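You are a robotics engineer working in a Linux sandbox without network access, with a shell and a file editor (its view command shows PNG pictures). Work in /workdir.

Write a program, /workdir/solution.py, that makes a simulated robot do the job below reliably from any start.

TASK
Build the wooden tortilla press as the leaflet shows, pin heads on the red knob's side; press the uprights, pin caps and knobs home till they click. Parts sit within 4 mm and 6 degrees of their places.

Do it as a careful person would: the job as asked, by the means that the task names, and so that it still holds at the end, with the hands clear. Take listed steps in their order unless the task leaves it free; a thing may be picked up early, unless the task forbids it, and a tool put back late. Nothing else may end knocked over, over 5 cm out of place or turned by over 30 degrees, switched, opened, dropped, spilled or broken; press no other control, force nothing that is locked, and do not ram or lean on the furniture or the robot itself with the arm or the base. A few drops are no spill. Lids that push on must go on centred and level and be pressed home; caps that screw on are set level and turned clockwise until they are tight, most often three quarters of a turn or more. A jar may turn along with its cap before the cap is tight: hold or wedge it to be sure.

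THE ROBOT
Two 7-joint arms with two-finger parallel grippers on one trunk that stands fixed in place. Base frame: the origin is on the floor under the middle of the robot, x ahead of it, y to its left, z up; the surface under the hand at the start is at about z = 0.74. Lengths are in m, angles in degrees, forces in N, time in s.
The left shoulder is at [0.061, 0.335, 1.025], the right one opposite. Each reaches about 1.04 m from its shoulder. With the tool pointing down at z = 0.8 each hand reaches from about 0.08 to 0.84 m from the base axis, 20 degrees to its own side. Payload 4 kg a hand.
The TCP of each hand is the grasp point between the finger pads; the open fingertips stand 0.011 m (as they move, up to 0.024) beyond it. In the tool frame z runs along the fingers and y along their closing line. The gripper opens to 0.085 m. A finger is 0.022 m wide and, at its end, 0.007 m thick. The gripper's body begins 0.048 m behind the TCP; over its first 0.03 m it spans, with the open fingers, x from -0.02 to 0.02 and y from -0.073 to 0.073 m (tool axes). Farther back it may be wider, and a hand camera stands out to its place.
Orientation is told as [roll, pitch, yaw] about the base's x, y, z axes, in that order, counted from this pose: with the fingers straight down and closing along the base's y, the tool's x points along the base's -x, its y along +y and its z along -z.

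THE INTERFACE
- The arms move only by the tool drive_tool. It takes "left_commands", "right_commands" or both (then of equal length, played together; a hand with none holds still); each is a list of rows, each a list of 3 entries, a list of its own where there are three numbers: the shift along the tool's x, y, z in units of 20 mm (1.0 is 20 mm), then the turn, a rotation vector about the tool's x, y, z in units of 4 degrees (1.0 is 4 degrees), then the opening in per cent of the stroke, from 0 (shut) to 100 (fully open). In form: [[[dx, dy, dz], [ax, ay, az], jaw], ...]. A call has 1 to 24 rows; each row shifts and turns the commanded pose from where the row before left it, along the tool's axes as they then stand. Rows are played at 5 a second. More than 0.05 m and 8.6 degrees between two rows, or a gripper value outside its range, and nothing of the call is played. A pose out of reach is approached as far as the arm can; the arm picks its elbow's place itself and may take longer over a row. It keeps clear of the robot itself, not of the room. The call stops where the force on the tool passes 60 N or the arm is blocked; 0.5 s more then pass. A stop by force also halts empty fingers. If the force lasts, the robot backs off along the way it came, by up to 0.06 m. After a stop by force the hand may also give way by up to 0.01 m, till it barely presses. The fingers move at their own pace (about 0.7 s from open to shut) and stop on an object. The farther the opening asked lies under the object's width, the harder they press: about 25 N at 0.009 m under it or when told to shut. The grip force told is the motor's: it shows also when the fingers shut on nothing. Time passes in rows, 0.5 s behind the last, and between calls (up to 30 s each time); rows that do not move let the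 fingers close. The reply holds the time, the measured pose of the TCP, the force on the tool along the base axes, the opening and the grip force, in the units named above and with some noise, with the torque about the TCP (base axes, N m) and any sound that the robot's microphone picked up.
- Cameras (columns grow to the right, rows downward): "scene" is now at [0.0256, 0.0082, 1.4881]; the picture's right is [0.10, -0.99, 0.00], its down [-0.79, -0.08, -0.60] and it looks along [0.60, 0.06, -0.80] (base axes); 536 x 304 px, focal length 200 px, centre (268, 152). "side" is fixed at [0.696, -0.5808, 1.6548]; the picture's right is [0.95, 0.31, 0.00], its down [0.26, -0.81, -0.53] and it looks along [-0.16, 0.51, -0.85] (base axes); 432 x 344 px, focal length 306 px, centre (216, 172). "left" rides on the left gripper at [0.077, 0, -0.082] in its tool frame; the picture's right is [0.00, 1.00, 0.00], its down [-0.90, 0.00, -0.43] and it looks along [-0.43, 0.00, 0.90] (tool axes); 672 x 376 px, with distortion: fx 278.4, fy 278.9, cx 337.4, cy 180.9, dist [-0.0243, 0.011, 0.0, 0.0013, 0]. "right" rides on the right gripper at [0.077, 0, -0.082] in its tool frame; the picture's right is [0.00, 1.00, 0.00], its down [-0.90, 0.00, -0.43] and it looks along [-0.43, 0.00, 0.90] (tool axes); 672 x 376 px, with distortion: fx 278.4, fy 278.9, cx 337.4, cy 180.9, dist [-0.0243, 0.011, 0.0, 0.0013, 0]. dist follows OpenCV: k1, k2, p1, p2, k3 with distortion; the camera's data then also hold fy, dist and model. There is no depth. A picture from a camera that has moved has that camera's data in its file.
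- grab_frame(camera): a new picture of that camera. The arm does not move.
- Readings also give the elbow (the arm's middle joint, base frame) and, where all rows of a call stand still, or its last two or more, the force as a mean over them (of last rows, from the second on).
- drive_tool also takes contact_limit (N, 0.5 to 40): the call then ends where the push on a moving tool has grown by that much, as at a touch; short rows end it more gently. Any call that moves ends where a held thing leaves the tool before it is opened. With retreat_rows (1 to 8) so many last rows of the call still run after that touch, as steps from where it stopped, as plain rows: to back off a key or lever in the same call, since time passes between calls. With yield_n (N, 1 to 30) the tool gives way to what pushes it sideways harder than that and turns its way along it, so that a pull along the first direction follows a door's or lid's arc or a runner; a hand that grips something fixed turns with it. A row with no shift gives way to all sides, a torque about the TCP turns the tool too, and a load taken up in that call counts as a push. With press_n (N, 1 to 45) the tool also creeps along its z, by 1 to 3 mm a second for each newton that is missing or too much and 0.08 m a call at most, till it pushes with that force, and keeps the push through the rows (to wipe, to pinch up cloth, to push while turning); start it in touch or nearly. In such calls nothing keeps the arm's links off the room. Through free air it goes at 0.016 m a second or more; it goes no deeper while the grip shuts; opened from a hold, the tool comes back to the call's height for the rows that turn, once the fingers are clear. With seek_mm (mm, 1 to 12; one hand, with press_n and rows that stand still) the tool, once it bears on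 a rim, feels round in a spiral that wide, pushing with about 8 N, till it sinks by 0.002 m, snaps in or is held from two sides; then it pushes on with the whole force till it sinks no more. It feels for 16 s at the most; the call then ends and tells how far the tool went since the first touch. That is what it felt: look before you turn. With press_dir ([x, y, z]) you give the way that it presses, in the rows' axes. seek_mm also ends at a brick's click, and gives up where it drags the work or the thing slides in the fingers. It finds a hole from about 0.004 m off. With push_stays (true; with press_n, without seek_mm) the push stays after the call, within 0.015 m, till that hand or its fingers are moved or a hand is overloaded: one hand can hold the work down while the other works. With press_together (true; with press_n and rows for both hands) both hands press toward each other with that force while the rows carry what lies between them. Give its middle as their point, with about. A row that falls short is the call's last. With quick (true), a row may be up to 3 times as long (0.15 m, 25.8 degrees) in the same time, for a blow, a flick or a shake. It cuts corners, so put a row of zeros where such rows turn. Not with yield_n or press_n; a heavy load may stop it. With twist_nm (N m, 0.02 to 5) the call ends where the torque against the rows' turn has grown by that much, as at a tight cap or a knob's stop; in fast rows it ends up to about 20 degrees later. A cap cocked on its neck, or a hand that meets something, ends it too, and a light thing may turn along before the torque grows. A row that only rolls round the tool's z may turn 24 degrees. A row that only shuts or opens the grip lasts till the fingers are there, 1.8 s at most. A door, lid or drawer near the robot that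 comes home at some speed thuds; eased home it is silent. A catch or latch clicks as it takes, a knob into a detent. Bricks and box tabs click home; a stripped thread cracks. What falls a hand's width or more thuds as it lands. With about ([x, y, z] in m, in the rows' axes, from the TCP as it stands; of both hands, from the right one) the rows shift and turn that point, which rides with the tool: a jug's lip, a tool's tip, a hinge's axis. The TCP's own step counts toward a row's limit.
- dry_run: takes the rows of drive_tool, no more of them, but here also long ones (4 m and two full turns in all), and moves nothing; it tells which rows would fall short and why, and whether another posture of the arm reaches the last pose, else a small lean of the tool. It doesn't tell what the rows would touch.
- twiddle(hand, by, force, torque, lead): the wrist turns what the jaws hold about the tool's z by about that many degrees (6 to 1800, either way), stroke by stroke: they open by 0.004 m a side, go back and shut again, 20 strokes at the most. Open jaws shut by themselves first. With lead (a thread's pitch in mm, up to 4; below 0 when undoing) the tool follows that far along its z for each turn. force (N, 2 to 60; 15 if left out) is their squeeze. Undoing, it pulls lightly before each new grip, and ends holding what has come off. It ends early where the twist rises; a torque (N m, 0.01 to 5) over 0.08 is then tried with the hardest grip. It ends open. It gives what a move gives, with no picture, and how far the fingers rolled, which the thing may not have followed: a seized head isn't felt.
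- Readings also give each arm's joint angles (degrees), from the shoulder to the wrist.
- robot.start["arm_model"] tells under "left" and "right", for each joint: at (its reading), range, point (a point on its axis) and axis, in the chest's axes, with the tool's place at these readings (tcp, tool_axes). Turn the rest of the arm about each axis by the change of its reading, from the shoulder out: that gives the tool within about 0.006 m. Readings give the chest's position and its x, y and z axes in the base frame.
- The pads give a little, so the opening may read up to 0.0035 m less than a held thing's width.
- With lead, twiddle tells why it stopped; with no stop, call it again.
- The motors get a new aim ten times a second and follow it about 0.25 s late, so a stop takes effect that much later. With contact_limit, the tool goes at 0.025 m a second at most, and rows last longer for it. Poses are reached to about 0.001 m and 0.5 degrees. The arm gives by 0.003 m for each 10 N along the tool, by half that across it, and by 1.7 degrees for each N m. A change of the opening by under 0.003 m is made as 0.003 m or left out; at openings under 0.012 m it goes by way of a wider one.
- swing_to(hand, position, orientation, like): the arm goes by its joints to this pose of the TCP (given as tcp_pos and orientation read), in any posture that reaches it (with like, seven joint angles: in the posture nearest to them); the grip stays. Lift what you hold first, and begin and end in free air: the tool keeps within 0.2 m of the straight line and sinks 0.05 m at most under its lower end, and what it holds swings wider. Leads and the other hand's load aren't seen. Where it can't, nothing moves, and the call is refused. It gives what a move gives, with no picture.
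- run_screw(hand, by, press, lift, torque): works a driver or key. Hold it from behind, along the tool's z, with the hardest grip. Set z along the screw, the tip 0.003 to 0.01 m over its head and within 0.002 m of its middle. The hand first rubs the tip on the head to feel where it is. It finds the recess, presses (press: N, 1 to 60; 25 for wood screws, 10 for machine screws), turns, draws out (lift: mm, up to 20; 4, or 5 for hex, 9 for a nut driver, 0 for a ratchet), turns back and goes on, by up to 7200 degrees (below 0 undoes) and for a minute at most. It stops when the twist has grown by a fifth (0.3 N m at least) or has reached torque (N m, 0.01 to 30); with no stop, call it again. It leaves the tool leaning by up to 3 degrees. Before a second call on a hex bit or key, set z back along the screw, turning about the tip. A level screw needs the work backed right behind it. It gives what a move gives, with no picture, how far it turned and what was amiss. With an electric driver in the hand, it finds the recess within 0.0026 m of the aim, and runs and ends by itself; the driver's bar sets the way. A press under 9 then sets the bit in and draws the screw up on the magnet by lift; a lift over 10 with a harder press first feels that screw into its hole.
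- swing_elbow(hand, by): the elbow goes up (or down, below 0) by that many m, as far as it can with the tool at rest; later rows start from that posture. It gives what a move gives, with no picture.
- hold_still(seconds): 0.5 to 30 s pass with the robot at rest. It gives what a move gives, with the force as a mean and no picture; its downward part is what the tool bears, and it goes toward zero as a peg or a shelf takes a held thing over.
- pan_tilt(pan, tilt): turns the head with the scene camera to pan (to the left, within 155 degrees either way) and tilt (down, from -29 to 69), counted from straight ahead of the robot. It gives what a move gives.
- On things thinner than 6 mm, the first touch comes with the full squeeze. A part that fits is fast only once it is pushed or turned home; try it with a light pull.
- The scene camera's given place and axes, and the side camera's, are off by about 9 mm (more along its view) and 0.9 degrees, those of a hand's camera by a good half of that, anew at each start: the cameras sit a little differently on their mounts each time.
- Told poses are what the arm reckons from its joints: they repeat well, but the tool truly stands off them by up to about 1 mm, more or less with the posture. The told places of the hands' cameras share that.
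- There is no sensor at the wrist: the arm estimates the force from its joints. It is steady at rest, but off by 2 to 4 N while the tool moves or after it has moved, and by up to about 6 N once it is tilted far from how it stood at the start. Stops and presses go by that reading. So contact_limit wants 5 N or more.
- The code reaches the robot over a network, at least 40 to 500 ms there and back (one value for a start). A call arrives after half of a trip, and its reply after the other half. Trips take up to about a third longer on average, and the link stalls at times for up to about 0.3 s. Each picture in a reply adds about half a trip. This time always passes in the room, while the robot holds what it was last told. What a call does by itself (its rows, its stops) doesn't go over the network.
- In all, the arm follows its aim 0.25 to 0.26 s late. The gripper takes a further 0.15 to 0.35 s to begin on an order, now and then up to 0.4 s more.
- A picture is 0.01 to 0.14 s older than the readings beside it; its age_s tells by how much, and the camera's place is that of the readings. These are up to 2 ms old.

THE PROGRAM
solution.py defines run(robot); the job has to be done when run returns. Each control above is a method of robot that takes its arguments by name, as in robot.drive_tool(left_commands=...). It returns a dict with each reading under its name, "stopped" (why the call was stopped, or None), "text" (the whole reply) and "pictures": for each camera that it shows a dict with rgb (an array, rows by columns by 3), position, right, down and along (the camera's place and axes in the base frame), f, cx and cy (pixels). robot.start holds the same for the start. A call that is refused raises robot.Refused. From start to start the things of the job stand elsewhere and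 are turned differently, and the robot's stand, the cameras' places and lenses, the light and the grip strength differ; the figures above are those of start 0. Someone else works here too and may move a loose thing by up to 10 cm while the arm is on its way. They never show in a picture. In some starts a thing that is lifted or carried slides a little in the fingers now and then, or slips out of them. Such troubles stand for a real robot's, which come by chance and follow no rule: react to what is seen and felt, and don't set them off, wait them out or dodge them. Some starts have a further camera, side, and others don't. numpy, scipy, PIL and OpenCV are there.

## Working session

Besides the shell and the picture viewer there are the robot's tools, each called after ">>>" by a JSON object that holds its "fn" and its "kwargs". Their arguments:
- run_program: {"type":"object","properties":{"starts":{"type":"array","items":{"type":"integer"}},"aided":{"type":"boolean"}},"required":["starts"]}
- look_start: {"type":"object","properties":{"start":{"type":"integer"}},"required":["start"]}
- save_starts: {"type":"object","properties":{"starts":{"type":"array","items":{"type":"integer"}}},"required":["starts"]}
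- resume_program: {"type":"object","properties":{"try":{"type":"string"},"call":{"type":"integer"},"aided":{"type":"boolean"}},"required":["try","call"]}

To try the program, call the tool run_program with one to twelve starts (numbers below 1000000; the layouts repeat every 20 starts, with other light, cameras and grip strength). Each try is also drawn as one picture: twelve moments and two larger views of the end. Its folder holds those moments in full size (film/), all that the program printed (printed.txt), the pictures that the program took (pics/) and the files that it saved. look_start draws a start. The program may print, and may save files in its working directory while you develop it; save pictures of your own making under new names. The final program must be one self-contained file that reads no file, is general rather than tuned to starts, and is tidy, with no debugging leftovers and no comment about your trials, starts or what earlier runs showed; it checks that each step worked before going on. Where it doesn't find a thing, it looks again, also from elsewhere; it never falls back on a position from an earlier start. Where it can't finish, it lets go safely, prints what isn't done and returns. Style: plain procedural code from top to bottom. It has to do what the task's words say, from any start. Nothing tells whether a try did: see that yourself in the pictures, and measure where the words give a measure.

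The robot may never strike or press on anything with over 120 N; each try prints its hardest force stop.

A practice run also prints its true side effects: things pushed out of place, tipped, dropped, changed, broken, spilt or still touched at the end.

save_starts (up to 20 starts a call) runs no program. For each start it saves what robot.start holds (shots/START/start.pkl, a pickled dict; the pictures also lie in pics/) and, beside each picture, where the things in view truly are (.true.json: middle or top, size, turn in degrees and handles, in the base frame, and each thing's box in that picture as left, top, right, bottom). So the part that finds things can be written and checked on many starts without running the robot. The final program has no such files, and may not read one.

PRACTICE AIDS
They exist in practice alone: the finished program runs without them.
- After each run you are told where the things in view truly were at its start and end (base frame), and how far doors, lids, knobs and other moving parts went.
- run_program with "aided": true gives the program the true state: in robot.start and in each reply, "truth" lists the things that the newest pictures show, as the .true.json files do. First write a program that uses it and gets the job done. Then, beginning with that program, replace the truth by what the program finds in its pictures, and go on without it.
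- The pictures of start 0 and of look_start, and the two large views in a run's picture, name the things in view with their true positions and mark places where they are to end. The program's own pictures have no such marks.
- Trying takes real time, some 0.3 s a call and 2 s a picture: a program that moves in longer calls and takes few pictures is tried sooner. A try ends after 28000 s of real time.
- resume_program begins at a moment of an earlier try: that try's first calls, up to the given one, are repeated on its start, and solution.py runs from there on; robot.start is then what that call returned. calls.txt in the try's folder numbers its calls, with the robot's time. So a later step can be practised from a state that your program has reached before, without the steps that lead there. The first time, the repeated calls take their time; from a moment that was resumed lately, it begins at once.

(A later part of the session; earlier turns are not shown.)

```bash
cd /workdir; grep -n "STEP 2" -A 60 runs/040_start103/log.txt | cut -c1-230 | tail -48; cat p4_arm.py | sed -n 1,400p
```

```text
107-[194 353s/82] take plate left cost 0.6625 lean 0 0 open 0.038 False
108-[202 374s/86] confirm plate 0.7336 [1.2 0. ]
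109-[202 374s/86] sight 33 plate err [-0.4 -0.2  0.2] tilt 0/0 
110-[210 386s/87] shut 0.0239 25.6 [-0.3 -0.4 -0.8]
111-[213 388s/87] grip plate 0.7859 [-0.9  0.3  0.4] [ 0.   0.1 -0. ]
112-[213 388s/87] sight 34  plate err [-0.1 -0.3 -0. ] tilt 0/0
113-[213 388s/87] bring plate 0.2515 0.032 0
114-[218 398s/87] grip plate 0.6815 [ 0.5  0.1 -0.1] [ 0.  -0.5  0.1]
115-[218 398s/87] confirm base 0.8776 [1.5 0.2]
116-[218 398s/87] sight 35 base err [-0.   0.2  0.6] tilt 0/0 plate err [ 0.4  0.4 -0.4] tilt 0/0
117-[226 408s/88] grip plate 0.7785 [-0.2  0.1  0.1] [ 0.1  0.1 -0. ]
118-[226 408s/88] sight 36  plate err [-0.3  0.5 -0.6] tilt 0/0
119-[226 408s/88] confirm base 0.687 [0.5 0. ]
120-[230 414s/88] felt [ 0.   0.  -0.5] [-0.   0.2 -0. ] [ 0.3  0.2 -3.3]
121-[232 415s/88] base check 0.697
122-[237 422s/88] confirm base 0.7511 [0.9 0. ]
123-[237 422s/88] sight 38 base err [-0.6  0.6 -0.3] tilt 0/0 
124-[237 422s/88] confirm plate 0.6098 [0.2 0.1]
125-[237 422s/88] sits plate [ 0.   0.1 -0.2] [ 0.1  0.  -0. ] plate err [ 0.2  0.9 -0. ] tilt 0/0
126-[237 422s/88] STEP 3 long pin
127-[237 422s/88] CHECKPOINT step
128-[237 422s/89] take long pin right cost 1.6388 lean 60 60 open 0.036 False
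129-[244 436s/90] confirm long pin 0.7067 [0.9 0. ]
130-[244 436s/90] sight 39 long pin err [ 0.3 -1.2  0.5] tilt 0/180 
131-[252 448s/90] shut 0.0221 25.9 [-0.6  0.8  1.6]
132-[255 450s/90] grip long pin 0.7309 [-0.3  0.2 -0.1] [ 0.2 -0.2  0.3]
133-[255 450s/90] sight 40  long pin err [-0.2 -0.7 -0.5] tilt 0/179
134-[255 450s/90] bring long pin 1.0893 0.03 41
135-[260 459s/91] grip long pin 0.6671 [-0.1  0.  -0.5] [0.1 0.5 0.1]
136-[260 459s/91] confirm base 0.7981 [2.3 0.3]
137-[260 459s/91] sight 41 base err [ 0.5 -1.3  0.2] tilt 0/0 long pin err [ 1.7 -1.6 -0.1] tilt 89/91
138-[268 469s/91] grip long pin 0.6944 [-0.3 -0.  -0.5] [-0.   1.2 -0. ]
139-[268 469s/91] sight 42  long pin err [ 1.3 -1.1  0.4] tilt 89/91
140-[268 469s/91] confirm base 0.7181 [0.6 0. ]
141-[272 478s/91] felt [ 0.3 -0.1 10.8] [-0.   0.1] [ 0.7  2.2 -0.8]
142-[274 479s/92] base check 0.6208
143-[280 487s/92] confirm base 0.773 [1.2 0. ]
144-[280 487s/92] sight 44 base err [ 1.  -0.9 -0.1] tilt 0/0 
145-[280 487s/92] confirm long pin 0.7756 [0.3 0.1]
146-[280 487s/92] sits long pin [ 0.1  0.2 11.1] [ 0. -0.] long pin err [ 1.2  0.4 -0.2] tilt 90/90
147-[282 489s/93] poke long pin right 33 1.1211
148-[285 492s/93] confirm base 0.7712 [0.3 0. ]
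149-[285 492s/93] sight 45 base err [ 1.1 -0.6  0.1] tilt 0/0 
150-[291 501s/93] pushed [ 0.   0.  -0.2] [0. 0.] [1.6 4.4 0.6]
151-[296 506s/93] confirm base 0.7803 [0.3 0. ]
152-[296 506s/93] sight 46 base err [ 0.9 -0.6  0.1] tilt 0/0 
153-[296 506s/93] confirm long pin 0.7107 [0.8 0. ]
154-[296 506s/93] sits long pin [ 0.7  0.3 -0. ] [0. 0.] long pin err [ 1.1 -0.3  0.4] tilt 90/90


# ---------------------------------------------------------------- what is known

NOW = {}        # the robot and its latest readings
ARM = {}        # each arm's joints
PARTS = {}      # the pose of every part that is not in a hand
HELD = {}       # hand: (part, its pose in the tool frame)
BUILT = {}      # the parts on the base, and their poses in its frame
LOST = {}       # the last known poses of the parts that are missing
HOME = []       # the parts that are fully in their places, in the order of the steps
TABLE = {"z": 0.74}


def need(condition, trouble):
    if not condition:
        raise RuntimeError(trouble)


def act(control, **arguments):
    NOW.update(getattr(NOW["robot"], control)(**arguments))
    NOW["clicked"] = NOW.get("clicked") or any(told.startswith("heard") and ("snap" in told or "click" in told)
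                                               for told in NOW["text"].splitlines())
    return NOW


def tool(hand):
    rotation = Rotation.from_euler("xyz", NOW[hand + "_orientation"], degrees=True).as_matrix()
    return frame(rotation @ TOOL_DOWN, NOW[hand + "_tcp_pos"])


def gap(hand):
    return NOW[hand + "_finger_gap"]


def force(hand):
    return np.array(NOW[hand + "_force"])


def joints(hand):
    return np.radians(NOW[hand + "_joint angles"])


def load(hand):
    return HELD[hand][0] if hand in HELD else None


def holds_on(hand):
    return abs(gap(hand) - NOW[hand + " grasp"]["width"] + 0.001) < 0.005


def check_hold(hand):
    need(hand not in HELD or holds_on(hand), f"the {load(hand)} has slipped out of the fingers")


def world():
    return {**PARTS, **{name: tool(hand) @ grip for hand, (name, grip) in HELD.items()}}


def snap(hand):
    drive(hand, [], rest=1)
    picture = act("grab_frame", camera=hand)["pictures"][hand]
    tools = {h: tool(h) for h in HANDS}
    axes = np.array([picture["right"], picture["down"], picture["along"]]).T
    tools[hand][:3, :3] = Rotation.from_matrix(axes @ CAMERA_AXES.T).as_matrix()
    return make_view(hand, picture, tools, {h: gap(h) for h in HANDS})


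# ---------------------------------------------------------------- the arms' joints

UPPER_ARM, FOREARM, WRIST = 0.4208, 0.3143, 0.3095
SWIVELS = np.radians(np.arange(-40, 81, 10))
STATION_YAWS = (0, 50, -50, 100, -100)


def load_arms(start):
    chest = frame(np.array(start["chest axes"]).T, start["chest position"])
    for hand in HANDS:
        told = start["arm_model"][hand]
        point, axis = carry(chest, np.array(told["point"])), unit(np.array(told["axis"]) @ chest[:3, :3].T)
        ARM[hand] = {"at": np.radians(told["at"]), "range": np.radians(told["range"]), "point": point, "axis": axis,
                     "tool": chest @ frame(np.array(told["tool_axes"]).T, told["tcp"]),
                     "shoulder": np.append(point[0, :2], point[1, 2]), "sense": np.sign(axis[0, 2]),
                     "side": 1 if hand == "left" else -1}


def forward(hand, angles):
    """For rows of joint angles: the tool's rotation and place, each joint's axis and place."""
    arm, axes, points = ARM[hand], [], []
    rotation, offset = np.tile(np.eye(3), (len(angles), 1, 1)), 0
    for j in range(7):
        axes.append(rotation @ arm["axis"][j])
        points.append(rotation @ arm["point"][j] + offset)
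        rotation = rotation @ Rotation.from_rotvec(np.outer(angles[:, j] - arm["at"][j], arm["axis"][j])).as_matrix()
        offset = points[-1] - rotation @ arm["point"][j]
    return rotation @ arm["tool"][:3, :3], rotation @ arm["tool"][:3, 3] + offset, np.stack(axes, 1), np.stack(points, 1)


def follow(hand, angles, paths):
    """The joint angles along each path, with the least joint motion, as the robot moves them."""
    track = []
    for goal in paths.transpose(1, 0, 2, 3):
        for _ in range(3):
            rotation, place, axes, points = forward(hand, angles)
            error = np.hstack([goal[:, :3, 3] - place, rotvec(goal[:, :3, :3] @ rotation.transpose(0, 2, 1))])
            jacobian = np.concatenate([np.cross(axes, place[:, None] - points), axes], axis=2)
            step = jacobian @ np.linalg.solve(jacobian.transpose(0, 2, 1) @ jacobian + 2e-5 * np.eye(6), error[..., None])
            angles = angles + np.clip(step[..., 0], -0.4, 0.4)
        track.append(np.where(np.abs(error).max(1, keepdims=True) < 0.003, angles, 9.0))
    return np.stack(track, 1)


def leeway(hand, angles):
    """How many degrees each joint is from the end of its useful range."""
    low, high = ARM[hand]["range"].T
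    return np.degrees(np.minimum(angles - low, high - angles)) - (0, 15, 0, 8, 0, 0, 0)


def strain(hand, angles):
    """A cost for joints near their ends; infinite where they pass them."""
    margin = leeway(hand, angles)
    cost = (np.maximum(0, 1 - margin / (20, 20, 20, 20, 20, 12, 20)) ** 2).sum(-1)
    return np.where(margin.min(-1) > 2, cost, np.inf)


def postures(hand, poses):
    """Joint angles that reach each pose, for every swivel of the elbow, and their costs."""
    def angle(a, b, about):
        return np.arctan2((np.cross(a, b) * about).sum(-1), (a * b).sum(-1))

    arm = ARM[hand]
    along, across = poses[:, None, :3, 2], poses[:, None, :3, 1]
    chord = poses[:, None, :3, 3] - WRIST * along - arm["shoulder"]
    span = np.linalg.norm(chord, axis=-1, keepdims=True)
    ahead = (span ** 2 + UPPER_ARM ** 2 - FOREARM ** 2) / (2 * span)
    outward = unit(np.cross(EZ, chord))
    bulge = np.cos(SWIVELS)[:, None] * np.cross(unit(chord), outward) + np.sin(SWIVELS)[:, None] * outward * arm["side"]
    upper = unit(ahead * unit(chord) + np.sqrt(np.maximum(UPPER_ARM ** 2 - ahead ** 2, 1e-8)) * bulge)
    fore = unit(chord - UPPER_ARM * upper)
    shoulder, elbow, wrist = unit(np.cross(EZ, upper)), unit(np.cross(upper, fore)), unit(np.cross(fore, along))
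    angles = np.stack([angle(EY, shoulder, EZ) * arm["sense"], angle(EZ, upper, shoulder),
                       -angle(shoulder, elbow, upper) * arm["sense"], angle(upper, fore, elbow),
                       -angle(elbow, wrist, fore) * arm["sense"], angle(fore, along, wrist),
                       -angle(wrist, -across, along) * arm["sense"]], axis=-1)
    awkward = 0.25 * (SWIVELS - 0.3) ** 2 + np.exp(-(angles[..., 5] / 0.3) ** 2)
    return angles, np.where(span[..., 0] < UPPER_ARM + FOREARM, strain(hand, angles) + awkward, np.inf)


# ---------------------------------------------------------------- free space

CELL, MAP_CORNER, MAP_CELLS = 0.0015, np.array([0.0, -0.9]), (800, 1200)
MARGINS = (0.0015, 0.0045, 0.009, 0.018)
CLOUDS = {}


def heights(poses):
    """The height of the table and of the given parts, over a grid."""
    top = np.full(MAP_CELLS, TABLE["z"], np.float32)
    for pose, body in placed_solids(poses, poses):
        cells = (carry(pose, body["corners"])[:, :2] - MAP_CORNER) / CELL
        (i0, j0), (i1, j1) = np.clip([cells.min(0), cells.max(0) + 2], 0, MAP_CELLS).astype(int)
        x, y = np.arange(i0, i1)[:, None] * CELL + MAP_CORNER[0], np.arange(j0, j1) * CELL + MAP_CORNER[1]
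        low, high = np.full((i1 - i0, j1 - j0), -9.0), np.full((i1 - i0, j1 - j0), 9.0)
        for plane in body["planes"] @ inv(pose):
            level = -(plane[0] * x + plane[1] * y + plane[3]) / (plane[2] if abs(plane[2]) > 1e-6 else 1e-6)
            low, high = (np.maximum(low, level), high) if plane[2] < -1e-6 else (low, np.minimum(high, level))
        top[i0:i1, j0:j1] = np.maximum(top[i0:i1, j0:j1], np.where(high >= low, high, 0))
    return top


def height_at(top, points):
    i, j = (np.clip((points[..., k] - MAP_CORNER[k]) / CELL + 0.5, 0, MAP_CELLS[k] - 1).astype(np.int32) for k in (0, 1))
    return top[i, j]


def ground(without=None):
    """Height maps of all parts but one, widened by each of the margins."""
    top = heights({name: pose for name, pose in world().items() if name != without})
    if "board" in PARTS:
        i, j = ((PARTS["board"][:2, 3] + (-0.08, 0.22) - MAP_CORNER) / CELL).astype(int)
        top[i:, j:] = np.maximum(top[i:, j:], TABLE["z"] + 0.22)    # other people's things, beside the parts board
    maps = []
    for before, margin in zip((0,) + MARGINS, MARGINS):
        width = 2 * round((margin - before) / CELL) + 1
        top = cv2.dilate(top, cv2.getStructuringElement(cv2.MORPH_ELLIPSE, (width, width)))
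        maps.append(top)
    return maps


def hand_cloud(opening):
    """Points on the fingers, and on the rest of the hand, in the tool frame."""
    key = round(opening, 3)
    if key not in CLOUDS:
        fingers = [solid(points) for points in finger_bodies(key)]
        CLOUDS[key] = skin(fingers[:4], 0.003), np.vstack([skin(fingers[4:], 0.008), HAND_SKIN])
    return CLOUDS[key]


def burden(hand):
    """Points on the hand and on what it holds, in the tool frame."""
    return np.vstack(hand_cloud(gap(hand)) + ((carry(HELD[hand][1], part_cloud(load(hand))),) if hand in HELD else ()))


def part_cloud(name):
    if kind(name) not in CLOUDS:
        CLOUDS[kind(name)] = skin(shape(name)["solids"], 0.008 if kind(name) == "plate" else 0.004)
    return CLOUDS[kind(name)]


HAND_SKIN = skin([solid(points) for points in HAND_BODIES], 0.012)


def headroom(top, poses, cloud):
    """For each pose, how far the cloud's lowest point is over the height map."""
    result = np.zeros(len(poses))
    for k in range(0, len(poses), 200):
        some = poses[k:k + 200].astype(np.float32)
        points = (some[:, :3, :3] @ cloud.T.astype(np.float32) + some[:, :3, 3:]).transpose(0, 2, 1)
        result[k:k + 200] = (points[..., 2] - height_at(top, points)).min(1)
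    return result


def crowding(maps, poses, opening):
    """A cost for a hand that comes near to things; infinite where it would touch them."""
    fingers, body = hand_cloud(opening)
    total = np.zeros(len(poses))
    for cloud, levels, prices in ((body, maps[1:], (1.0, 0.35, 0.0)), (fingers, maps[:3], (0.8, 0.3, 0.0))):
        cost, alive = np.full(len(poses), np.inf), np.flatnonzero(np.isfinite(total))
        for level, (top, price) in enumerate(zip(levels, prices)):
            alive = alive[headroom(top, poses[alive], cloud) > (0.003 + 0.004 * level if cloud is body else 0.0007)]
            cost[alive] = price
        total += cost
    return total


def limb(tool_poses, elbows):
    """Balls that cover a hand and its forearm: their middles for each pose, and their radii."""
    balls = np.array([[0, 0, 0, 0.03], [0, 0.035, -0.06, 0.042], [0, -0.035, -0.06, 0.042], [0.08, 0, -0.1, 0.027],
                      [0.05, 0, -0.156, 0.055]] + [[0, 0, -z, 0.052] for z in np.linspace(0.11, WRIST, 5)])
    hand = balls[:, :3] @ tool_poses[:, :3, :3].transpose(0, 2, 1) + tool_poses[:, None, :3, 3]
    forearm = hand[:, -1:] + np.linspace(0.2, 1, 5)[:, None] * (elbows[:, None] - hand[:, -1:])
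    return np.hstack([hand, forearm]), np.append(balls[:, 3], np.full(5, 0.055))


def arms_apart(one, other):
    (a, a_radius), (b, b_radius) = one, other
    return (np.linalg.norm(a[:, :, None] - b[:, None], axis=-1) - a_radius[:, None] - b_radius).min((1, 2))


def resting_limb(hand):
    return limb(tool(hand)[None], np.array([NOW[hand + "_elbow"]]))


# ---------------------------------------------------------------- moving

def line(a, b, step=0.04, degrees=8.0):
    """Poses from a (left out) to b."""
    distance, angle = apart(a, b)
    shares = np.linspace(0, 1, int(max(distance / step, angle / degrees)) + 2)[1:]
    about = rotvec(a[:3, :3].T @ b[:3, :3])
    return [frame(a[:3, :3] @ Rotation.from_rotvec(about * s).as_matrix(), a[:3, 3] + (b[:3, 3] - a[:3, 3]) * s) for s in shares]


def chain(poses, step=0.04):
    return [poses[0]] + [pose for a, b in zip(poses, poses[1:]) for pose in line(a, b, step)]


def rows_along(start, path, opening):
    return [[list(a[:3, :3].T @ (b[:3, 3] - a[:3, 3]) / 0.02), list(np.degrees(rotvec(a[:3, :3].T @ b[:3, :3])) / 4), opening]
            for a, b in zip([start] + list(path), path)]


def jaw(hand):
    return NOW.get(hand + " jaw", 100.0)


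def still_rows(hand, count):
    return [[[0, 0, 0], [0, 0, 0], jaw(hand)]] * count


def drive(hand, path, rest=0, **options):
    """Plays the path, and so many still rows behind it; tells whether it ran to its end."""
    rows = rows_along(tool(hand), list(path), jaw(hand)) + still_rows(hand, rest)
    for k in range(0, len(rows), 24):
        if act("drive_tool", **{hand + "_commands": rows[k:k + 24]}, **options)["stopped"]:
            return False
    return True


def slide(hand, goal, step=0.03, **options):
    return drive(hand, line(tool(hand), goal, step), **options)


def settle(hand, goal):
    """Takes up the last millimetre that friction and load leave."""
    for _ in range(3):
        distance, angle = apart(tool(hand), goal)
        if distance < 0.0004 and angle < 0.3:
            break
        slide(hand, goal, rest=2)


def set_jaws(hand, opening):
    NOW[hand + " jaw"] = float(np.clip(opening / STROKE * 100, 0, 100))
    drive(hand, [], rest=3)


def wrist_span(hand, pose):
    return pose[:3, 3] - WRIST * pose[:3, 2] - ARM[hand]["shoulder"]


def within_reach(hand, pose, least, most):
    """The pose, moved level towards or from the shoulder till the wrist is within these distances of it."""
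    out = wrist_span(hand, pose)
    flat = np.linalg.norm(out[:2])
    return moved(pose, out * (1, 1, 0) * (np.clip(flat, *np.sqrt(np.maximum(np.square([least, most]) - out[2] ** 2, (0, 0.1)))) / flat - 1))


def flight(hand, a, b, long_way, maps, cloud):
    """A path from a to b that rises clear of everything, rolling the tool the short or the long way round."""
    lean = np.cross(a[:3, 2], b[:3, 2])
    lean = unit(lean) * np.arctan2(np.linalg.norm(lean), a[:3, 2] @ b[:3, 2])
    roll = rotvec(a[:3, :3].T @ Rotation.from_rotvec(-lean).as_matrix() @ b[:3, :3])[2]
    roll -= long_way * np.copysign(2 * np.pi, roll)
    count = int(max(apart(a, b)[0] / 0.035, np.degrees(np.hypot(roll, np.linalg.norm(lean))) / 7.5)) + 2
    level = [frame(Rotation.from_rotvec(lean * s).as_matrix() @ a[:3, :3] @ turn(EZ, np.degrees(roll) * s)[:3, :3],
                   a[:3, 3] + (b[:3, 3] - a[:3, 3]) * s) for s in np.linspace(0, 1, count)]
    spans = [np.linalg.norm(wrist_span(hand, pose)) for pose in (a, b)]
    for lift in np.arange(0, 0.33, 0.02):
        floor = min(a[2, 3], b[2, 3]) + lift
        raised = [within_reach(hand, moved(p, EZ * max(0, floor - p[2, 3])), min(0.42, *spans), max(0.705, *spans)) for p in level]
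        if headroom(maps[-1], np.array(raised), cloud).min() > 0.022:
            path = [a] + raised[:1] * 2 * bool(lift) + raised[1:] + raised[-1:] * bool(lift) + [b]
            return chain(path, 0.045)[1:]
    return None


def path_cost(hand, angles, path, work):
    """What it costs the arm to play the path, and the work behind it, from these joint angles."""
    poses = np.array(list(path) + list(work))
    track = follow(hand, angles[None], poses[None])[0]
    costs = strain(hand, track)
    if not np.isfinite(costs).all():
        return np.inf
    elbows = forward(hand, track)[3][:, 3]
    room = arms_apart(limb(poses, elbows), resting_limb(OTHER[hand]))
    if room.min() < min(0.012, room[0] - 0.002) or elbows[:, 2].min() < TABLE["z"] + 0.24:
        return np.inf
    singular = np.exp(-(track[len(path):, 5] / 0.25) ** 2).max() + 3 * (track[-1, 5] < 0)
    return costs[len(path):].max() + 0.3 * costs.max() + singular + 0.006 * len(path)


def passes_dry_run(hand, path):
    kept = [path[k] for k in np.unique(np.linspace(0, len(path) - 1, 24).round().astype(int))]
    try:
        reply = NOW["robot"].dry_run(**{hand + "_commands": rows_along(tool(hand), kept, jaw(hand))})
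    except NOW["robot"].Refused:
        return False
    return hand + " hand would fall short" not in reply


def station(hand, pose, yaw):
    """A pose like this one but more upright, high up before the arm's own shoulder, where it can swing freely."""
    excess = np.degrees(np.arccos(np.clip(-pose[2, 2], -1, 1))) - 25
    rotation = (turn(EZ, yaw) @ turn(np.cross(EZ, pose[:3, 2]), max(excess, 0)) @ pose)[:3, :3]
    return frame(rotation, np.array([0.44, 0.30 * ARM[hand]["side"], TABLE["z"] + 0.33]) + 0.17 * rotation[:, 2] * (1, 1, 0))


def entries(hand, work, maps, cloud):
    """Joint angles at a station from which the arm reaches the work, each after its cost; the best first."""
    angles, costs = postures(hand, work[-1][None])
    seeds = angles[0][[k for k in np.argsort(costs[0])[:8] if np.isfinite(costs[0, k])]]
    found = []
    for yaw in STATION_YAWS if len(seeds) else ():
        there = station(hand, work[0], yaw)
        back = flight(hand, work[0], there, False, maps, cloud)
        if back and sum(entry[0] < 0.6 for entry in found) < 4:
            starts = follow(hand, seeds, np.array([work[::-1] + back] * len(seeds)))[:, -1]
            found += [(path_cost(hand, start, back[::-1], work), start) for start in starts]
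    return sorted(found, key=lambda entry: entry[0])


def way_out(hand, maps, cloud):
    """A path to a station, or else just high enough to swing from there; None if there is neither."""
    here = tool(hand)
    ends = [station(hand, here, yaw) for yaw in STATION_YAWS]
    ends += [within_reach(hand, frame(end[:3, :3], np.append(here[:2, 3], ends[0][2, 3])), 0.42, 0.68) for end in ends + [here]]
    paths = (flight(hand, here, end, False, maps, cloud) for end in ends)
    return next((path for path in paths if path and np.isfinite(path_cost(hand, joints(hand), path[:-1], path[-1:]))), None)


def loosen(hand, maps, cloud):
    """Takes an arm that is caught near the ends of its joints a short way to where it is freer and higher."""
    here, most = tool(hand), np.array([0.12, 0.12, 0.15, 0.6, 0.6, 0.6])
    twists = most * np.random.default_rng(0).uniform((-1, -1, -0.3, -1, -1, -1), 1, (500, 6)) * np.linspace(0.3, 1, 500)[:, None]
    paths = np.array([[twisted(here, share * twist, here[:3, 3]) for share in np.linspace(0.1, 1, 10)] for twist in twists])
    tracks = follow(hand, np.tile(joints(hand), (len(paths), 1)), paths)
    costs = strain(hand, tracks[:, -1]) - 3 * twists[:, 2] + paths[:, -1, 2, 2]
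    costs[(leeway(hand, tracks) < np.minimum(leeway(hand, joints(hand)), 2) - 0.5).any((1, 2))] = np.inf
    for k in np.argsort(costs)[:np.isfinite(costs).sum()]:
```

```bash
cd /workdir && cat dev.py | head -60; grep -n "def make_view" -A 28 p2_fit.py; grep -n "def look_across" -A 45 p4_arm.py p5_*.py | cut -d- -f3- | cut -c1-160; grep -n "def travel" -A 8 p5_a_plan.py; grep -n "PIN_SHAFT =\|CHEEK_X\b.*=\|HINGED =" p1_geom.py p5_a_plan.py p3_find.py
```

```text
import pickle,glob,sys,time
def dbg(*a): pass
for _f in ('p1_geom.py','p2_fit.py','p3_find.py','p4_arm.py')+tuple(sorted(glob.glob('p5_*.py'))): exec(compile(open(_f).read(),_f,'exec'))
np.set_printoptions(precision=4,suppress=True,linewidth=170)
def ld(f): return pickle.load(open(f,'rb'))
def tool_of(r,h): return frame(Rotation.from_euler('xyz',r[h+'_orientation'],degrees=True).as_matrix()@TOOL_DOWN,r[h+'_tcp_pos'])
def old_view(f):
    d=ld(f); h='left' if '_left' in f else 'right'
    v=make_view(h,d['pic'],{k:tool_of(d['r'],k) for k in HANDS},{k:d['r'][k+'_finger_gap'] for k in HANDS}); v['file']=f; v['pic']=d['pic']; return v
def overlay(view,poses,names,sc=4,around=None,half=(110,80),hands=False,gamma=0.7,dots=True):
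    im=(255*(view['rgb'][:,:,::-1]/255.)**gamma).astype(np.uint8)
    if around is None: c=np.array([336,188]); half=(336,188)
    else: c=np.round(project(view,np.array([around],float))[0][0]).astype(int)
    o=c-half
    M=np.array([[sc,0,-o[0]*sc],[0,sc,-o[1]*sc]],float)
    im=cv2.warpAffine(im,M,(int(2*half[0]*sc),int(2*half[1]*sc)),flags=cv2.INTER_CUBIC)
    for n in names:
        i=visible_edges(view,n,poses)
        if len(i)==0: continue
        px=project(view,carry(poses[n],shape(n)['at'][i]))[0]
        for p in (px-o)*sc: cv2.circle(im,tuple(np.round(p*8).astype(int)),8 if sc>2 else 5,(255,255,0),-1,cv2.LINE_AA,3)
    if hands:
        for pose,b in hand_solids(view):
            px,l=project(view,carry(pose,b['corners']))
            if l[:,2].min()>0.006: cv2.polylines(im,[cv2.convexHull(((px-o)*sc).astype(np.int32))],True,(0,255,255),1)
    return im
def grid(ims,cols,out='pics/a.png'):
    ims=list(ims); H=max(i.shape[0] for i in ims); W=max(i.shape[1] for i in ims)
    ims=[np.pad(i,((0,H-i.shape[0]),(0,W-i.shape[1]),(0,0))) for i in ims]
    while len(ims)%cols: ims.append(ims[0]*0)
    cv2.imwrite(out,np.vstack([np.hstack(ims[i:i+cols]) for i in range(0,len(ims),cols)]))
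NAMES={'tortilla press base':'base','press plate':'plate','press lever':'lever','hinge cheek':'cheek','lever post':'post','long pin':'long pin','short pin':'short pin','pin cap':'cap','small red knob':'red knob','large green knob':'green knob','socket block':'block','parts board':'board','leaflet':'leaflet'}
def truth_poses(things):
    "poses from truth; lying uprights get a guessed roll"
    P={}
    for t in things:
        if t['name'] not in NAMES: continue
        k=NAMES[t['name']]; n=k
        if k in('cheek','post','cap'): n=k+(' 2' if k+' 1' in P else ' 1')
        R=turn(EZ,t['yaw'])
        if k in('cheek','post') and t['tilt']>45: R=R@turn(EY,90)
        P[n]=frame(at=t['centre'])@R@frame(at=-MODELS[k]['middle'])
    return P
def start_truth(s):
    import json; T={}
    for f in glob.glob(f'shots/{s}/pics/*.true.json'):
        for t in json.load(open(f))['things']: T[(t['name'],tuple(t['centre']))]=t
    return [T[k] for k in sorted(T)]
def view_of(f,use_axes=False):
    d=ld(f); pic=dict(d['pic']); pic['rgb']=cv2.imdecode(pic['rgb'],1); h=d['hand']
    tools={k:tool_of(d['r'],k) for k in HANDS}
    if use_axes: tools[h][:3,:3]=Rotation.from_matrix(np.array([pic['right'],pic['down'],pic['along']]).T@CAMERA_AXES.T).as_matrix()
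    v=make_view(h,pic,tools,{k:d['r'][k+'_finger_gap'] for k in HANDS}); v['file']=f; v['d']=d; v['pic']=pic; return v
def views_of(run,pat='*',**k): return [view_of(f,**k) for f in sorted(glob.glob(f'runs/{run}*/v[0-9]*{pat}.pkl'))]
def survey_views(s): return [view_of(f,True) for f in sorted(glob.glob('runs/00[78]_start%d/v*.pkl'%s))]
LAB=ld('labels.pkl')
def places(B):
    X=turn(EY,90); X2=turn(EY,-90)
    return [('cheek 1',B@shift(-CHEEK_X,SLOT_Y,0)),('cheek 2',B@shift(CHEEK_X,SLOT_Y,0)),('plate',B),('long pin',B@shift(.043,SLOT_Y,.02)@X),('cap 1',B@shift(-.044,SLOT_Y,.02)@X2),('red knob',B@frame(at=PLATE_PEG)),
     ('post 1',B@shift(-POST_X,-SLOT_Y,0)),('post 2',B@shift(POST_X,-SLOT_Y,0)),('lever',B@shift(0,-SLOT_Y,.06)),('short pin',B@shift(.031,-SLOT_Y,.06)@X),('cap 2',B@shift(-.032,-SLOT_Y,.06)@X2),('green knob',B@shift(0,-SLOT_Y,.06)@frame(at=LEVER_PEG))]
10:def make_view(hand, picture, tools, gaps):
11-    """A picture without lens distortion, with the places of both hands when it was taken."""
12-    lens = np.array([[picture["f"], 0, picture["cx"]], [0, picture.get("fy", picture["f"]), picture["cy"]], [0, 0, 1]])
13-    height, width = picture["rgb"].shape[:2]
14-    maps = cv2.initUndistortRectifyMap(lens, np.array(picture.get("dist", np.zeros(5)), float), None, lens,
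15-                                       (width, height), cv2.CV_32FC1)
16-    rgb = cv2.remap(np.asarray(picture["rgb"], np.float32), *maps, cv2.INTER_CUBIC, borderMode=cv2.BORDER_REPLICATE)
17-    rgb = np.clip(rgb, 0, 255)
18-    red, green, blue = np.moveaxis(cv2.GaussianBlur(rgb, (0, 0), 0.6), 2, 0) + 15
19-    tones = np.dstack([np.sqrt((red + 2 * green + blue) / 400) * 2, 1.5 * np.log(red / green), 0.7 * np.log(blue / green)])
20-    return {"hand": hand, "lens": lens, "rgb": rgb, "tones": tones, "tools": tools, "gaps": gaps,
21-            "sway": freedom((0.0002,) * 3, (0, 0, 0))}
22-
23-
24-def camera(view):
25-    return view["tools"][view["hand"]] @ MOUNT[view["hand"]]
26-
27-
28-def project(view, points):
29-    """Pixels of points in the base frame, and the points in the camera's frame."""
30-    local = carry(inv(camera(view)), points)
31-    return (local / np.maximum(local[..., 2:], 0.005)) @ view["lens"][:2].T, local
32-
33-
34-def inside(view, pixels, border):
35-    height, width = view["rgb"].shape[:2]
36-    return ((pixels > border) & (pixels < (width - 1 - border, height - 1 - border))).all(-1)
37-
38-
p4_arm.py:510:def look_across(hand):
    """A picture of the held part by the other hand's camera, from across this one's line of sight;
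    None if the other hand is at work or can't get there."""
    other = OTHER[hand]
    if tool(other)[2, 3] < TABLE["z"] + 0.16:
        return None
    points = carry(tool(hand) @ HELD[hand][1], shape(load(hand))["at"])
    target = points.mean(0)
    in_the_way = placed_solids(PARTS, PARTS) + [(tool(hand), solid(body)) for body in finger_bodies(gap(hand)) + HAND_BODIES]
    rays = unit(np.array([(x, y, -slope) for x, y in circle(1, 12) for slope in (0.4, 0.9, 1.8)]))
    prices = (3 * np.abs(rays @ unit(target - (tool(hand) @ MOUNT[hand])[:3, 3])) + rays[:, 1] * ARM[other]["side"]
              + [4 * hidden(points, target - 0.25 * ray, in_the_way, 0.001).mean() for ray in rays])
    set_jaws(other, STROKE)
    near, far = view_poses(other, target, 0.21, rays, prices), view_poses(other, target, 0.29, rays, prices + 0.4)
    there = go_to_best(other, *map(np.concatenate, zip(near, far)))
    view = {**snap(other), "sway": freedom((0.001,) * 3, (0, 0, 0))} if there else None
    park(other)
    return view
137:def travel(name):
138-    """How far the part moves along its z from the first touch till it is home."""
139-    return PIN_SHAFT.get(name, {"cheek": TENON, "post": TENON, "plate": 0.034, "lever": 0.031, "cap": 0.013}.get(kind(name), PEG_HEIGHT))
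140-
141-
142-def course(name, grasp, goal):
143-    """Where the part waits before its place, and how far in the fingers can take it."""
144-    lowest = carry(grasp["pose"], hand_cloud(grasp["width"])[0])[:, 2].min()
145-    short = max(0.0, 0.004 - lowest) if abs(goal[2, 2]) < 0.5 else 0.0
p1_geom.py:153:CHEEK_X, POST_X, SLOT_Y = 0.034, 0.022, 0.110
p1_geom.py:160:PIN_SHAFT = {"long pin": 0.099, "short pin": 0.075}
p3_find.py:27:HINGED = {"plate": np.eye(4), "lever": shift(0, -SLOT_Y, POST_HOLE)}     # with their places on the base
```

```bash
cd /workdir && cat p5_a_plan.py; sed -n 400,470p p4_arm.py
```

```text
# ---------------------------------------------------------------- choosing grasps

LEANS = (0, 15, 30, 38, 45, 52, 60, 75, 90)
HOVER = 0.05
FAILED = []     # the choices with which the present step went wrong
LAYOVER = 1.0   # the cost of laying a part down to take it anew
PICK_ROOM = ((0.007, 0.0), (0.004, 0.4), (0.0025, 0.9))     # room beside each finger, and its cost
RELEASE_ROOM = ((0.004, 0.0), (0.002, 0.3), (0.0, 0.9))


def pinches(width, centre, across, leans, floors=((),), price=0.0):
    """Grasps in the part's frame. The pads meet the centre, the tool comes down the part's z and leans
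    about the closing line. The fingertips are lifted clear of each set of floors: (normal, level)."""
    grasps = []
    for lean in leans:
        along = turn(across, lean)[:3, :3] @ -EZ
        for planes in floors:
            tip, lifted = np.array(centre) + 0.009 * along, 0.0
            for normal, level in planes:
                lift = max(0.0, level + 0.0018 + 0.011 * abs(np.cross(across, along) @ normal) - tip @ normal)
                tip, lifted = tip + lift * normal, lifted + lift
            for closing in (across, -across):
                pose = frame(np.column_stack([np.cross(closing, along), closing, along]), tip - tip_reach(width) * along)
                if not any(np.allclose(pose, grasp["pose"]) for grasp in grasps):
                    grasps.append({"pose": pose, "width": width, "price": price + 30 * lifted, "final": True})
    return grasps


def upright_grasps(levels):
    shoulder, face, edge = (EZ, 0), (EX, -0.009), (-EY, -0.018)
    grasps = []
    for z, price in levels:
        grasps += pinches(0.036, (0, 0, z), EY, LEANS + (110, 130), ((shoulder,), (shoulder, face)), price)
        grasps += pinches(0.018, (0, 0, z + 0.005), EX, LEANS + (110,), ((shoulder,), (shoulder, edge)), price)
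    return grasps


def round_grasps(width, z, top, floor):
    side = (EX, -width / 2)
    return (pinches(width, (0, 0, z), EY, LEANS, (floor, floor + (side,)))
            + pinches(width, (0, 0, z), EY, (110, 135) if floor else (105,), ((side, (-EZ, -top)),)))


def beam_grasps(centre, floor, hole_side, price=0.0):
    """Grasps across a bar along y; those that turn the camera towards the part's hole cost less."""
    grasps = pinches(0.024, centre, EX, (-30, -15, 0, 15, 30), (((EZ, floor),),), price)
    for grasp in grasps:
        grasp["price"] += 0.8 * (grasp["pose"][1, 0] * hole_side < 0) + 0.5 * abs(grasp["pose"][1, 2])
    return grasps


def carrying(grasps, about):
    """Grasps that serve only to lay the part down elsewhere, given in a frame that is turned within the part's."""
    return [{**grasp, "pose": about @ grasp["pose"], "final": False} for grasp in grasps]


def pin_grasps(shaft):
    by_shaft = [grasp for z in (0.025, 0.55 * shaft, shaft - 0.016) for grasp in pinches(0.010, (0, z, 0.0058), EX, (0,), price=0.7)]
    return round_grasps(0.022, 0.006, PIN_HEAD, ()) + carrying(by_shaft, turn(EX, -90))


GRASPS = {
    "base": [grasp for x, y in ((CHEEK_X, SLOT_Y), (POST_X, -SLOT_Y)) for grasp in pinches(2 * x - 0.0126, (0, y, 0.005), EX, (0,))],
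    "cheek": upright_grasps([(0.014, 0)]),
    "post": upright_grasps([(0.035, 0), (0.054, 0.1), (0.014, 0.3)]),
    "plate": beam_grasps((0, 0.022, 0.034), 0.021, 1),
    "lever": ([grasp for y, price in ((0.075, 0), (0.12, 0.3), (0.17, 0.8)) for grasp in beam_grasps((0, y, 0), -0.011, -1, price)]
              + [grasp for y in (0.12, 0.09, 0.15) for roll in (90, -90)
                 for grasp in carrying(pinches(0.026, (0, y, 0.0105), EX, (0,), price=20 * abs(y - 0.12)), turn(EY, roll))]),
    "long pin": pin_grasps(PIN_SHAFT["long pin"]),
    "short pin": pin_grasps(PIN_SHAFT["short pin"]),
    "cap": (round_grasps(0.022, 0.008, CAP_HEIGHT, ((EZ, 0.001),))
            + pinches(0.022, (0, 0, 0.008), EY, LEANS[2:], (((EZ, 0.001), (EX, -0.0075)),), 0.7)
            + carrying(pinches(CAP_HEIGHT, (0, -CAP_HEIGHT / 2, 0.002), EY, (0,), price=0.5), turn(EX, -90))),
    "red knob": round_grasps(0.028, 0.021, 0.0278, ((EZ, 0),)),
    "green knob": round_grasps(0.042, 0.024, 0.0358, ((EZ, 0),)),
}


def lies_round(name, pose):
    return kind(name) in ROUND and abs(pose[2, 2]) < 0.7


def twins(name):
    """The turns that leave the part looking the same."""
    count = 24 if kind(name) in ROUND else 2 if kind(name) in ("cheek", "post") else 1
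    return np.array([turn(EZ, 360 * k / count) for k in range(count)])


def rate(hand, stops, widths, rooms, maps):
    """What it costs the hand to be at each column of tool poses in turn, and the opening to use there."""
    level = (np.abs(stops[0][:, 2, 1]) < 0.3) | (len(stops) > 1)     # fingers that come straight down must close level
    costs, openings = np.where((stops[0][:, 2, 2] < -0.1) & level, 0.0, np.inf), widths.copy()
    for poses in stops + [shift(0, 0, HOVER) @ stops[0]]:
        alive = np.flatnonzero(np.isfinite(costs))
        if len(alive):
            angles, prices = postures(hand, poses[alive])
            costs[alive] = np.maximum(costs[alive], (prices + 0.05 * np.abs(angles - joints(hand)).sum(-1)).min(1))
    costs += 0.3 * (1 + stops[0][:, 2, 2]) ** 2
    for width in np.unique(widths):
        alive = np.flatnonzero(np.isfinite(costs) & (widths == width))
        shut = np.max([crowding(maps, poses[alive], width) for poses in stops], axis=0)
        costs[alive[np.isinf(shut)]] = np.inf
        alive, shut = alive[np.isfinite(shut)], shut[np.isfinite(shut)]
        spread = np.array([np.maximum(shut, crowding(maps, stops[-1][alive], width + 2 * room)) + price for room, price in rooms])
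        costs[alive] += spread.min(0)
        openings[alive] += 2 * np.maximum(np.array(rooms)[spread.argmin(0), 0], 0.0013)
    return costs, openings


def holds(hand, name, grasps, courses, rooms, maps):
    """For each grasp, its best tool poses along the part's course: cost, tool poses and opening.
    A course is a list of the part's poses; there is one for each grasp."""
    turns, offsets = twins(name), np.array([grasp["pose"] for grasp in grasps])
    stops = [(stop[:, None] @ turns @ offsets[:, None]).reshape(-1, 4, 4) for stop in np.swapaxes(courses, 0, 1)]
    costs, openings = rate(hand, stops, np.repeat([grasp["width"] for grasp in grasps], len(turns)), rooms, maps)
    best = costs.reshape(len(grasps), -1).argmin(1) + len(turns) * np.arange(len(grasps))
    return costs[best], np.swapaxes(stops, 0, 1)[best], openings[best]


def at_rest(hand, name, grasps, pose, rooms, maps):
    return holds(hand, name, grasps, np.array([[pose]] * len(grasps)), rooms, maps)


def easiest(name, rooms=PICK_ROOM):
    """The cheapest way to take hold of the part, whatever comes of it."""
    grasps, maps, choices = GRASPS[kind(name)], ground(name), []
    for hand in HANDS:
        costs, stops, openings = at_rest(hand, name, grasps, PARTS[name], rooms, maps)
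        choices += [{"cost": cost + grasp["price"], "name": name, "hand": hand, "grasp": grasp, "tool": stop[0], "opening": opening}
                    for cost, grasp, stop, opening in zip(costs, grasps, stops, openings)]
    return min(choices, key=lambda choice: choice["cost"])


def travel(name):
    """How far the part moves along its z from the first touch till it is home."""
    return PIN_SHAFT.get(name, {"cheek": TENON, "post": TENON, "plate": 0.034, "lever": 0.031, "cap": 0.013}.get(kind(name), PEG_HEIGHT))


def course(name, grasp, goal):
    """Where the part waits before its place, and how far in the fingers can take it."""
    lowest = carry(grasp["pose"], hand_cloud(grasp["width"])[0])[:, 2].min()
    short = max(0.0, 0.004 - lowest) if abs(goal[2, 2]) < 0.5 else 0.0
    return [goal @ shift(0, 0, travel(name) + 0.005), goal @ shift(0, 0, short)]


def at_goal(hand, name, grasps, goal, maps):
    costs, stops, openings = holds(hand, name, grasps, np.array([course(name, grasp, goal) for grasp in grasps]), RELEASE_ROOM, maps)
    return np.where([grasp["final"] for grasp in grasps], costs, np.inf), stops, openings


def pokes(hand, face, maps, most=90, by=(0, 0, 0)):
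    """Poses in which the shut fingertips touch the face's origin to push along its -z, best first, and their costs.
    The tool leans by so many degrees at most, and has room to move sideways by the given shift."""
    poses, prices, tip = [], [], tip_reach(0.0)
    for lean in [lean for lean in (0, 20, 30, 45, 60, 75, 90) if lean <= most]:
        for side in (1, -1):
            touch = np.array([side * 0.011 * (lean > 0), 0, tip - 0.005 * (lean == 90)])
            for roll in range(0, 360, 15):
                poses.append(face @ turn(EZ, roll) @ turn(EY, 180 - side * lean) @ frame(at=-touch))
                prices.append(0.004 * lean)
    poses = np.array(poses)
    stops = [moved(poses, face[:3, 2] * out + share * np.array(by)) for out, share in ((0.015, 0), (0.004, 0.5), (0.004, 1), (0.004, 0))]
    costs = rate(hand, stops, np.zeros(len(poses)), ((0, 0),), maps)[0] + prices
    order = np.argsort(costs)[:np.isfinite(costs).sum()]
    return poses[order], costs[order]


def layovers(name, maps, count=12):
    """Poses in which the part may be laid down, to be taken anew: on level places with much room about them,
    well inside the table and near to both arms."""
    part, cell = shape(name), CELL / 0.3
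    top = cv2.resize(maps[0], None, fx=0.3, fy=0.3, interpolation=cv2.INTER_NEAREST)
    spots = MAP_CORNER + cell * np.indices(top.shape).transpose(1, 2, 0)
    on_table = np.zeros(top.shape, np.uint8)
    cv2.fillConvexPoly(on_table, ((TABLE["outline"][:, :2] - MAP_CORNER) / cell)[:, ::-1].astype(np.int32), 1)
    on_table = cv2.erode(on_table, np.ones((9, 9)))
    away, places = np.linalg.norm((spots - (0.5, 0.0)) * (1, 0.7), axis=2), []
    for level in [TABLE["z"]] + [PARTS[n][2, 3] for n in ("block", "board") if n in PARTS]:
        flat = cv2.distanceTransform(on_table * (np.abs(top - level) < 0.002), cv2.DIST_L2, 5) * cell
        free = cv2.distanceTransform(np.uint8(top < level + 0.008), cv2.DIST_L2, 5) * cell
        score = np.minimum(free, 0.12) + np.minimum(flat, np.linalg.norm(part["size"]) / 2 + 0.025) - 0.3 * away
        places.append((np.where(flat > np.median(part["size"]) / 2 + 0.01, score, -9), level, flat))
    poses = []
    for _ in range(count):
        score, level, flat = max(places, key=lambda place: place[0].max())
        spot = spots[np.unravel_index(score.argmax(), score.shape)]
        for rest in RESTING.get(kind(name), [np.eye(4)])[:2] if score.max() > -9 else ():
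            under = -((part["corners"] - part["middle"]) @ rest[2, :3]).min()
            for yaw in [0] if kind(name) in ROUND and rest[2, 2] > 0.99 else range(0, 360, 30):
                pose = frame(at=np.append(spot, level + under)) @ turn(EZ, yaw) @ rest @ frame(at=-part["middle"])
                cells = np.round((carry(pose, part_cloud(name))[:, :2] - MAP_CORNER) / cell).astype(int)
                if flat[tuple(cells.T)].min() > 0.007:
                    poses.append(pose)
        for score, _, _ in places:
            score[np.linalg.norm(spots - spot, axis=2) < 0.07] = -9
    return poses


def doubts(hand, name, grasps):
    """Further costs for the hand, and for the grasps, with which this step has gone wrong more than once."""
    failed = [choice["grasp"]["pose"] for choice in FAILED if (choice["hand"], choice["name"]) == (hand, name)]
    alike = np.array([sum(apart(pose, grasp["pose"])[1] < 12 for pose in failed) for grasp in grasps])
    return 0.3 * max(len(failed) - 1, 0) + 0.7 * np.maximum(alike - 1, 0)


def plan(name, goal, extra):
    """The cheapest way to get the part to its goal: cost, hand, grasp, its tool pose and opening, and the pose
    at which to lay the part down first, if any. Extra holds a further cost for each hand that might place it."""
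    maps, grasps = ground(name), GRASPS[kind(name)]
    prices = np.array([grasp["price"] for grasp in grasps])
    picks = {hand: at_rest(hand, name, grasps, PARTS[name], PICK_ROOM, maps) for hand in HANDS}
    starts = {hand: picks[hand][0] + prices + doubts(hand, name, grasps) for hand in HANDS}
    ends = {hand: at_goal(hand, name, grasps, goal, maps)[0] + prices + doubts(hand, name, grasps) + extra[hand] for hand in HANDS}

    def option(hand, costs, layover=None):
        k = costs.argmin()
        return {"cost": costs[k], "pick": min(s.min() for s in starts.values()), "name": name, "hand": hand, "grasp": grasps[k],
                "tool": picks[hand][1][k, 0], "opening": picks[hand][2][k], "layover": layover}

    def resting_costs(hand, costs, pose, rooms):
        """The costs, with that of having each grasp at the pose added."""
        usable = np.flatnonzero(np.isfinite(costs))
        total = np.full(len(grasps), np.inf)
        if len(usable):
            total[usable] = costs[usable] + at_rest(hand, name, [grasps[k] for k in usable], pose, rooms, maps)[0]
        return total

    best = min((option(hand, picks[hand][0] + ends[hand]) for hand in HANDS), key=lambda o: o["cost"])
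    least = LAYOVER + min(costs.min() for costs in starts.values()) + min(costs.min() for costs in ends.values())
    for pose in layovers(name, maps) if least + 0.5 < best["cost"] else ():
        onward = min(resting_costs(hand, ends[hand], pose, PICK_ROOM[:2]).min() for hand in HANDS)
        for hand in HANDS if LAYOVER + onward < best["cost"] else ():
            costs = resting_costs(hand, starts[hand], pose, RELEASE_ROOM) + LAYOVER + onward
            best = min(best, option(hand, costs, pose), key=lambda o: o["cost"])
        if best["cost"] < least + 0.5:
            break
    return best


def clear_slides(name, shifts):
    """Those of the shifts along which the part can slide over the table without meeting anything."""
    top, part = heights({n: pose for n, pose in PARTS.items() if n not in (*with_riders(name, PARTS[name]), "leaflet")}), shape(name)
    inner = part["middle"] + (part_cloud(name) - part["middle"]) * (1 - 0.003 / part["size"])
    cloud, outline = carry(PARTS[name], inner), np.float32(TABLE["outline"][:, :2])
    edge = np.linalg.norm(part["size"]) / 2
    return [by for by in shifts
            if headroom(top, np.array([frame(at=by * s + 0.003 * EZ) for s in np.linspace(0.1, 1, 12)]), cloud).min() > 0
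            and cv2.pointPolygonTest(outline, tuple((cloud.mean(0) + by)[:2]), True) > edge]


def slide_ways(name):
    """The directions in which the part can be slid; a round one on its side would roll, except along its axis."""
    ways = np.column_stack([circle(1), np.zeros(24)])
    return ways[np.abs(ways @ unit(PARTS[name][:3, 2] * (1, 1, 0))) > 0.93] if lies_round(name, PARTS[name]) else ways


def best_slide(name):
    """The cost and the shift of the best slide that takes the part to where it can be grasped."""
    maps, grasps, best = ground(name), GRASPS[kind(name)], (np.inf, ())
    prices = np.array([grasp["price"] for grasp in grasps])
    under = carry(PARTS[name], part_cloud(name))[:, 2].min()
    for length in (0.025, 0.045, 0.07, 0.10, 0.14, 0.19):
        for by in clear_slides(name, length * slide_ways(name)) if 12 * length < best[0] else ():
            if height_at(maps[0], middle_of(name) + np.outer((0.5, 1, 1.2), by)).min() < under - 0.008:
                continue
            cost = min((at_rest(hand, name, grasps, moved(PARTS[name], by), PICK_ROOM[:1], maps)[0] + prices).min() for hand in HANDS)
            best = min(best, (cost + 12 * length, tuple(by)))
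    return best
    for k in np.argsort(costs)[:np.isfinite(costs).sum()]:
        room = arms_apart(limb(paths[k], forward(hand, tracks[k])[3][:, 3]), resting_limb(OTHER[hand]))
        clear = headroom(maps[1], np.array([here, *paths[k]]), cloud)
        if room.min() > min(0.012, room[0] - 0.002) and clear.min() > min(0.01, clear[0] - 0.001):
            return drive(hand, paths[k], rest=1)
    return False


def swing_to(hand, angles):
    rotation, place = forward(hand, angles[None])[:2]
    try:
        act("swing_to", hand=hand, position=list(place[0]), like=list(np.degrees(angles)),
            orientation=list(Rotation.from_matrix(rotation[0] @ TOOL_DOWN).as_euler("xyz", degrees=True)))
    except NOW["robot"].Refused:
        return False
    return True


def swing(hand, work, maps, cloud, to_beat):
    """Changes the arm's posture at its station for one that suits the work, if that costs less than to_beat.
    Where the robot finds no way, other postures are tried, and then a way through the middle."""
    better = [angles for cost, angles in entries(hand, work, maps, cloud) if cost + 0.7 < to_beat]
    if not better:
        return False
    away = way_out(hand, maps, cloud)
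    for _ in range(2):
        if away is None and loosen(hand, maps, cloud):
            away = way_out(hand, maps, cloud)
    if away is None or not drive(hand, away):
        return False
    if not any(swing_to(hand, angles) for angles in better[:4]):
        halfway, costs = postures(hand, station(hand, frame(TOOL_DOWN), 0)[None] @ [turn(EZ, yaw) for yaw in range(0, 360, 30)])
        nearest = (costs + np.abs(halfway - (joints(hand) + better[0]) / 2).sum(-1)).argmin()
        if swing_to(hand, halfway.reshape(-1, 7)[nearest]):
            any(swing_to(hand, angles) for angles in better[:8])
    return True


def go(hand, poses, maps=None):
    """Takes the tool over everything to the first pose, in a posture that also reaches the others."""
    maps, cloud, work = maps or ground(load(hand)), burden(hand), chain(list(poses), 0.02)
    for may_swing in (True, False):
        check_hold(hand)
        paths = [flight(hand, tool(hand), work[0], long_way, maps, cloud) for long_way in (False, True)]
        options = sorted(((path_cost(hand, joints(hand), path, work), path) for path in paths if path), key=lambda o: o[0])
        best = options[0][0] if options else np.inf
        if may_swing and best > 0.9 and swing(hand, work, maps, cloud, best):
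            continue
        for cost, path in options:
            if np.isfinite(cost) and passes_dry_run(hand, path + work):
                drive(hand, path, rest=1)
                check_hold(hand)
                distance, angle = apart(tool(hand), work[0])
                return distance < 0.008 and angle < 3
        if not (may_swing and np.isfinite(best) and swing(hand, work, maps, cloud, np.inf)):
            break
    return False


def park(hand):
    """Takes the hand to its own side: an empty one clear of the table, a full one low over it."""
    side = ARM[hand]["side"]
    places = np.array([(0.26, 0.56 * side, TABLE["z"] + 0.31)])
    if hand in HELD:
        places = box((0.5, 0.58), PARTS["base"][1, 3] + side * np.array([0.28, 0.33]), TABLE["z"] + np.arange(0.07, 0.25, 0.04))
    if np.linalg.norm(tool(hand)[:3, 3] - places, axis=1).min() > 0.03:
        poses = np.array([frame(at=place) @ turn(EZ, yaw) @ frame(TOOL_DOWN) for place in places for yaw in range(0, 360, 30)])
        go_to_best(hand, poses, 5 * poses[:, 2, 3])


def go_to_best(hand, poses, costs):
```

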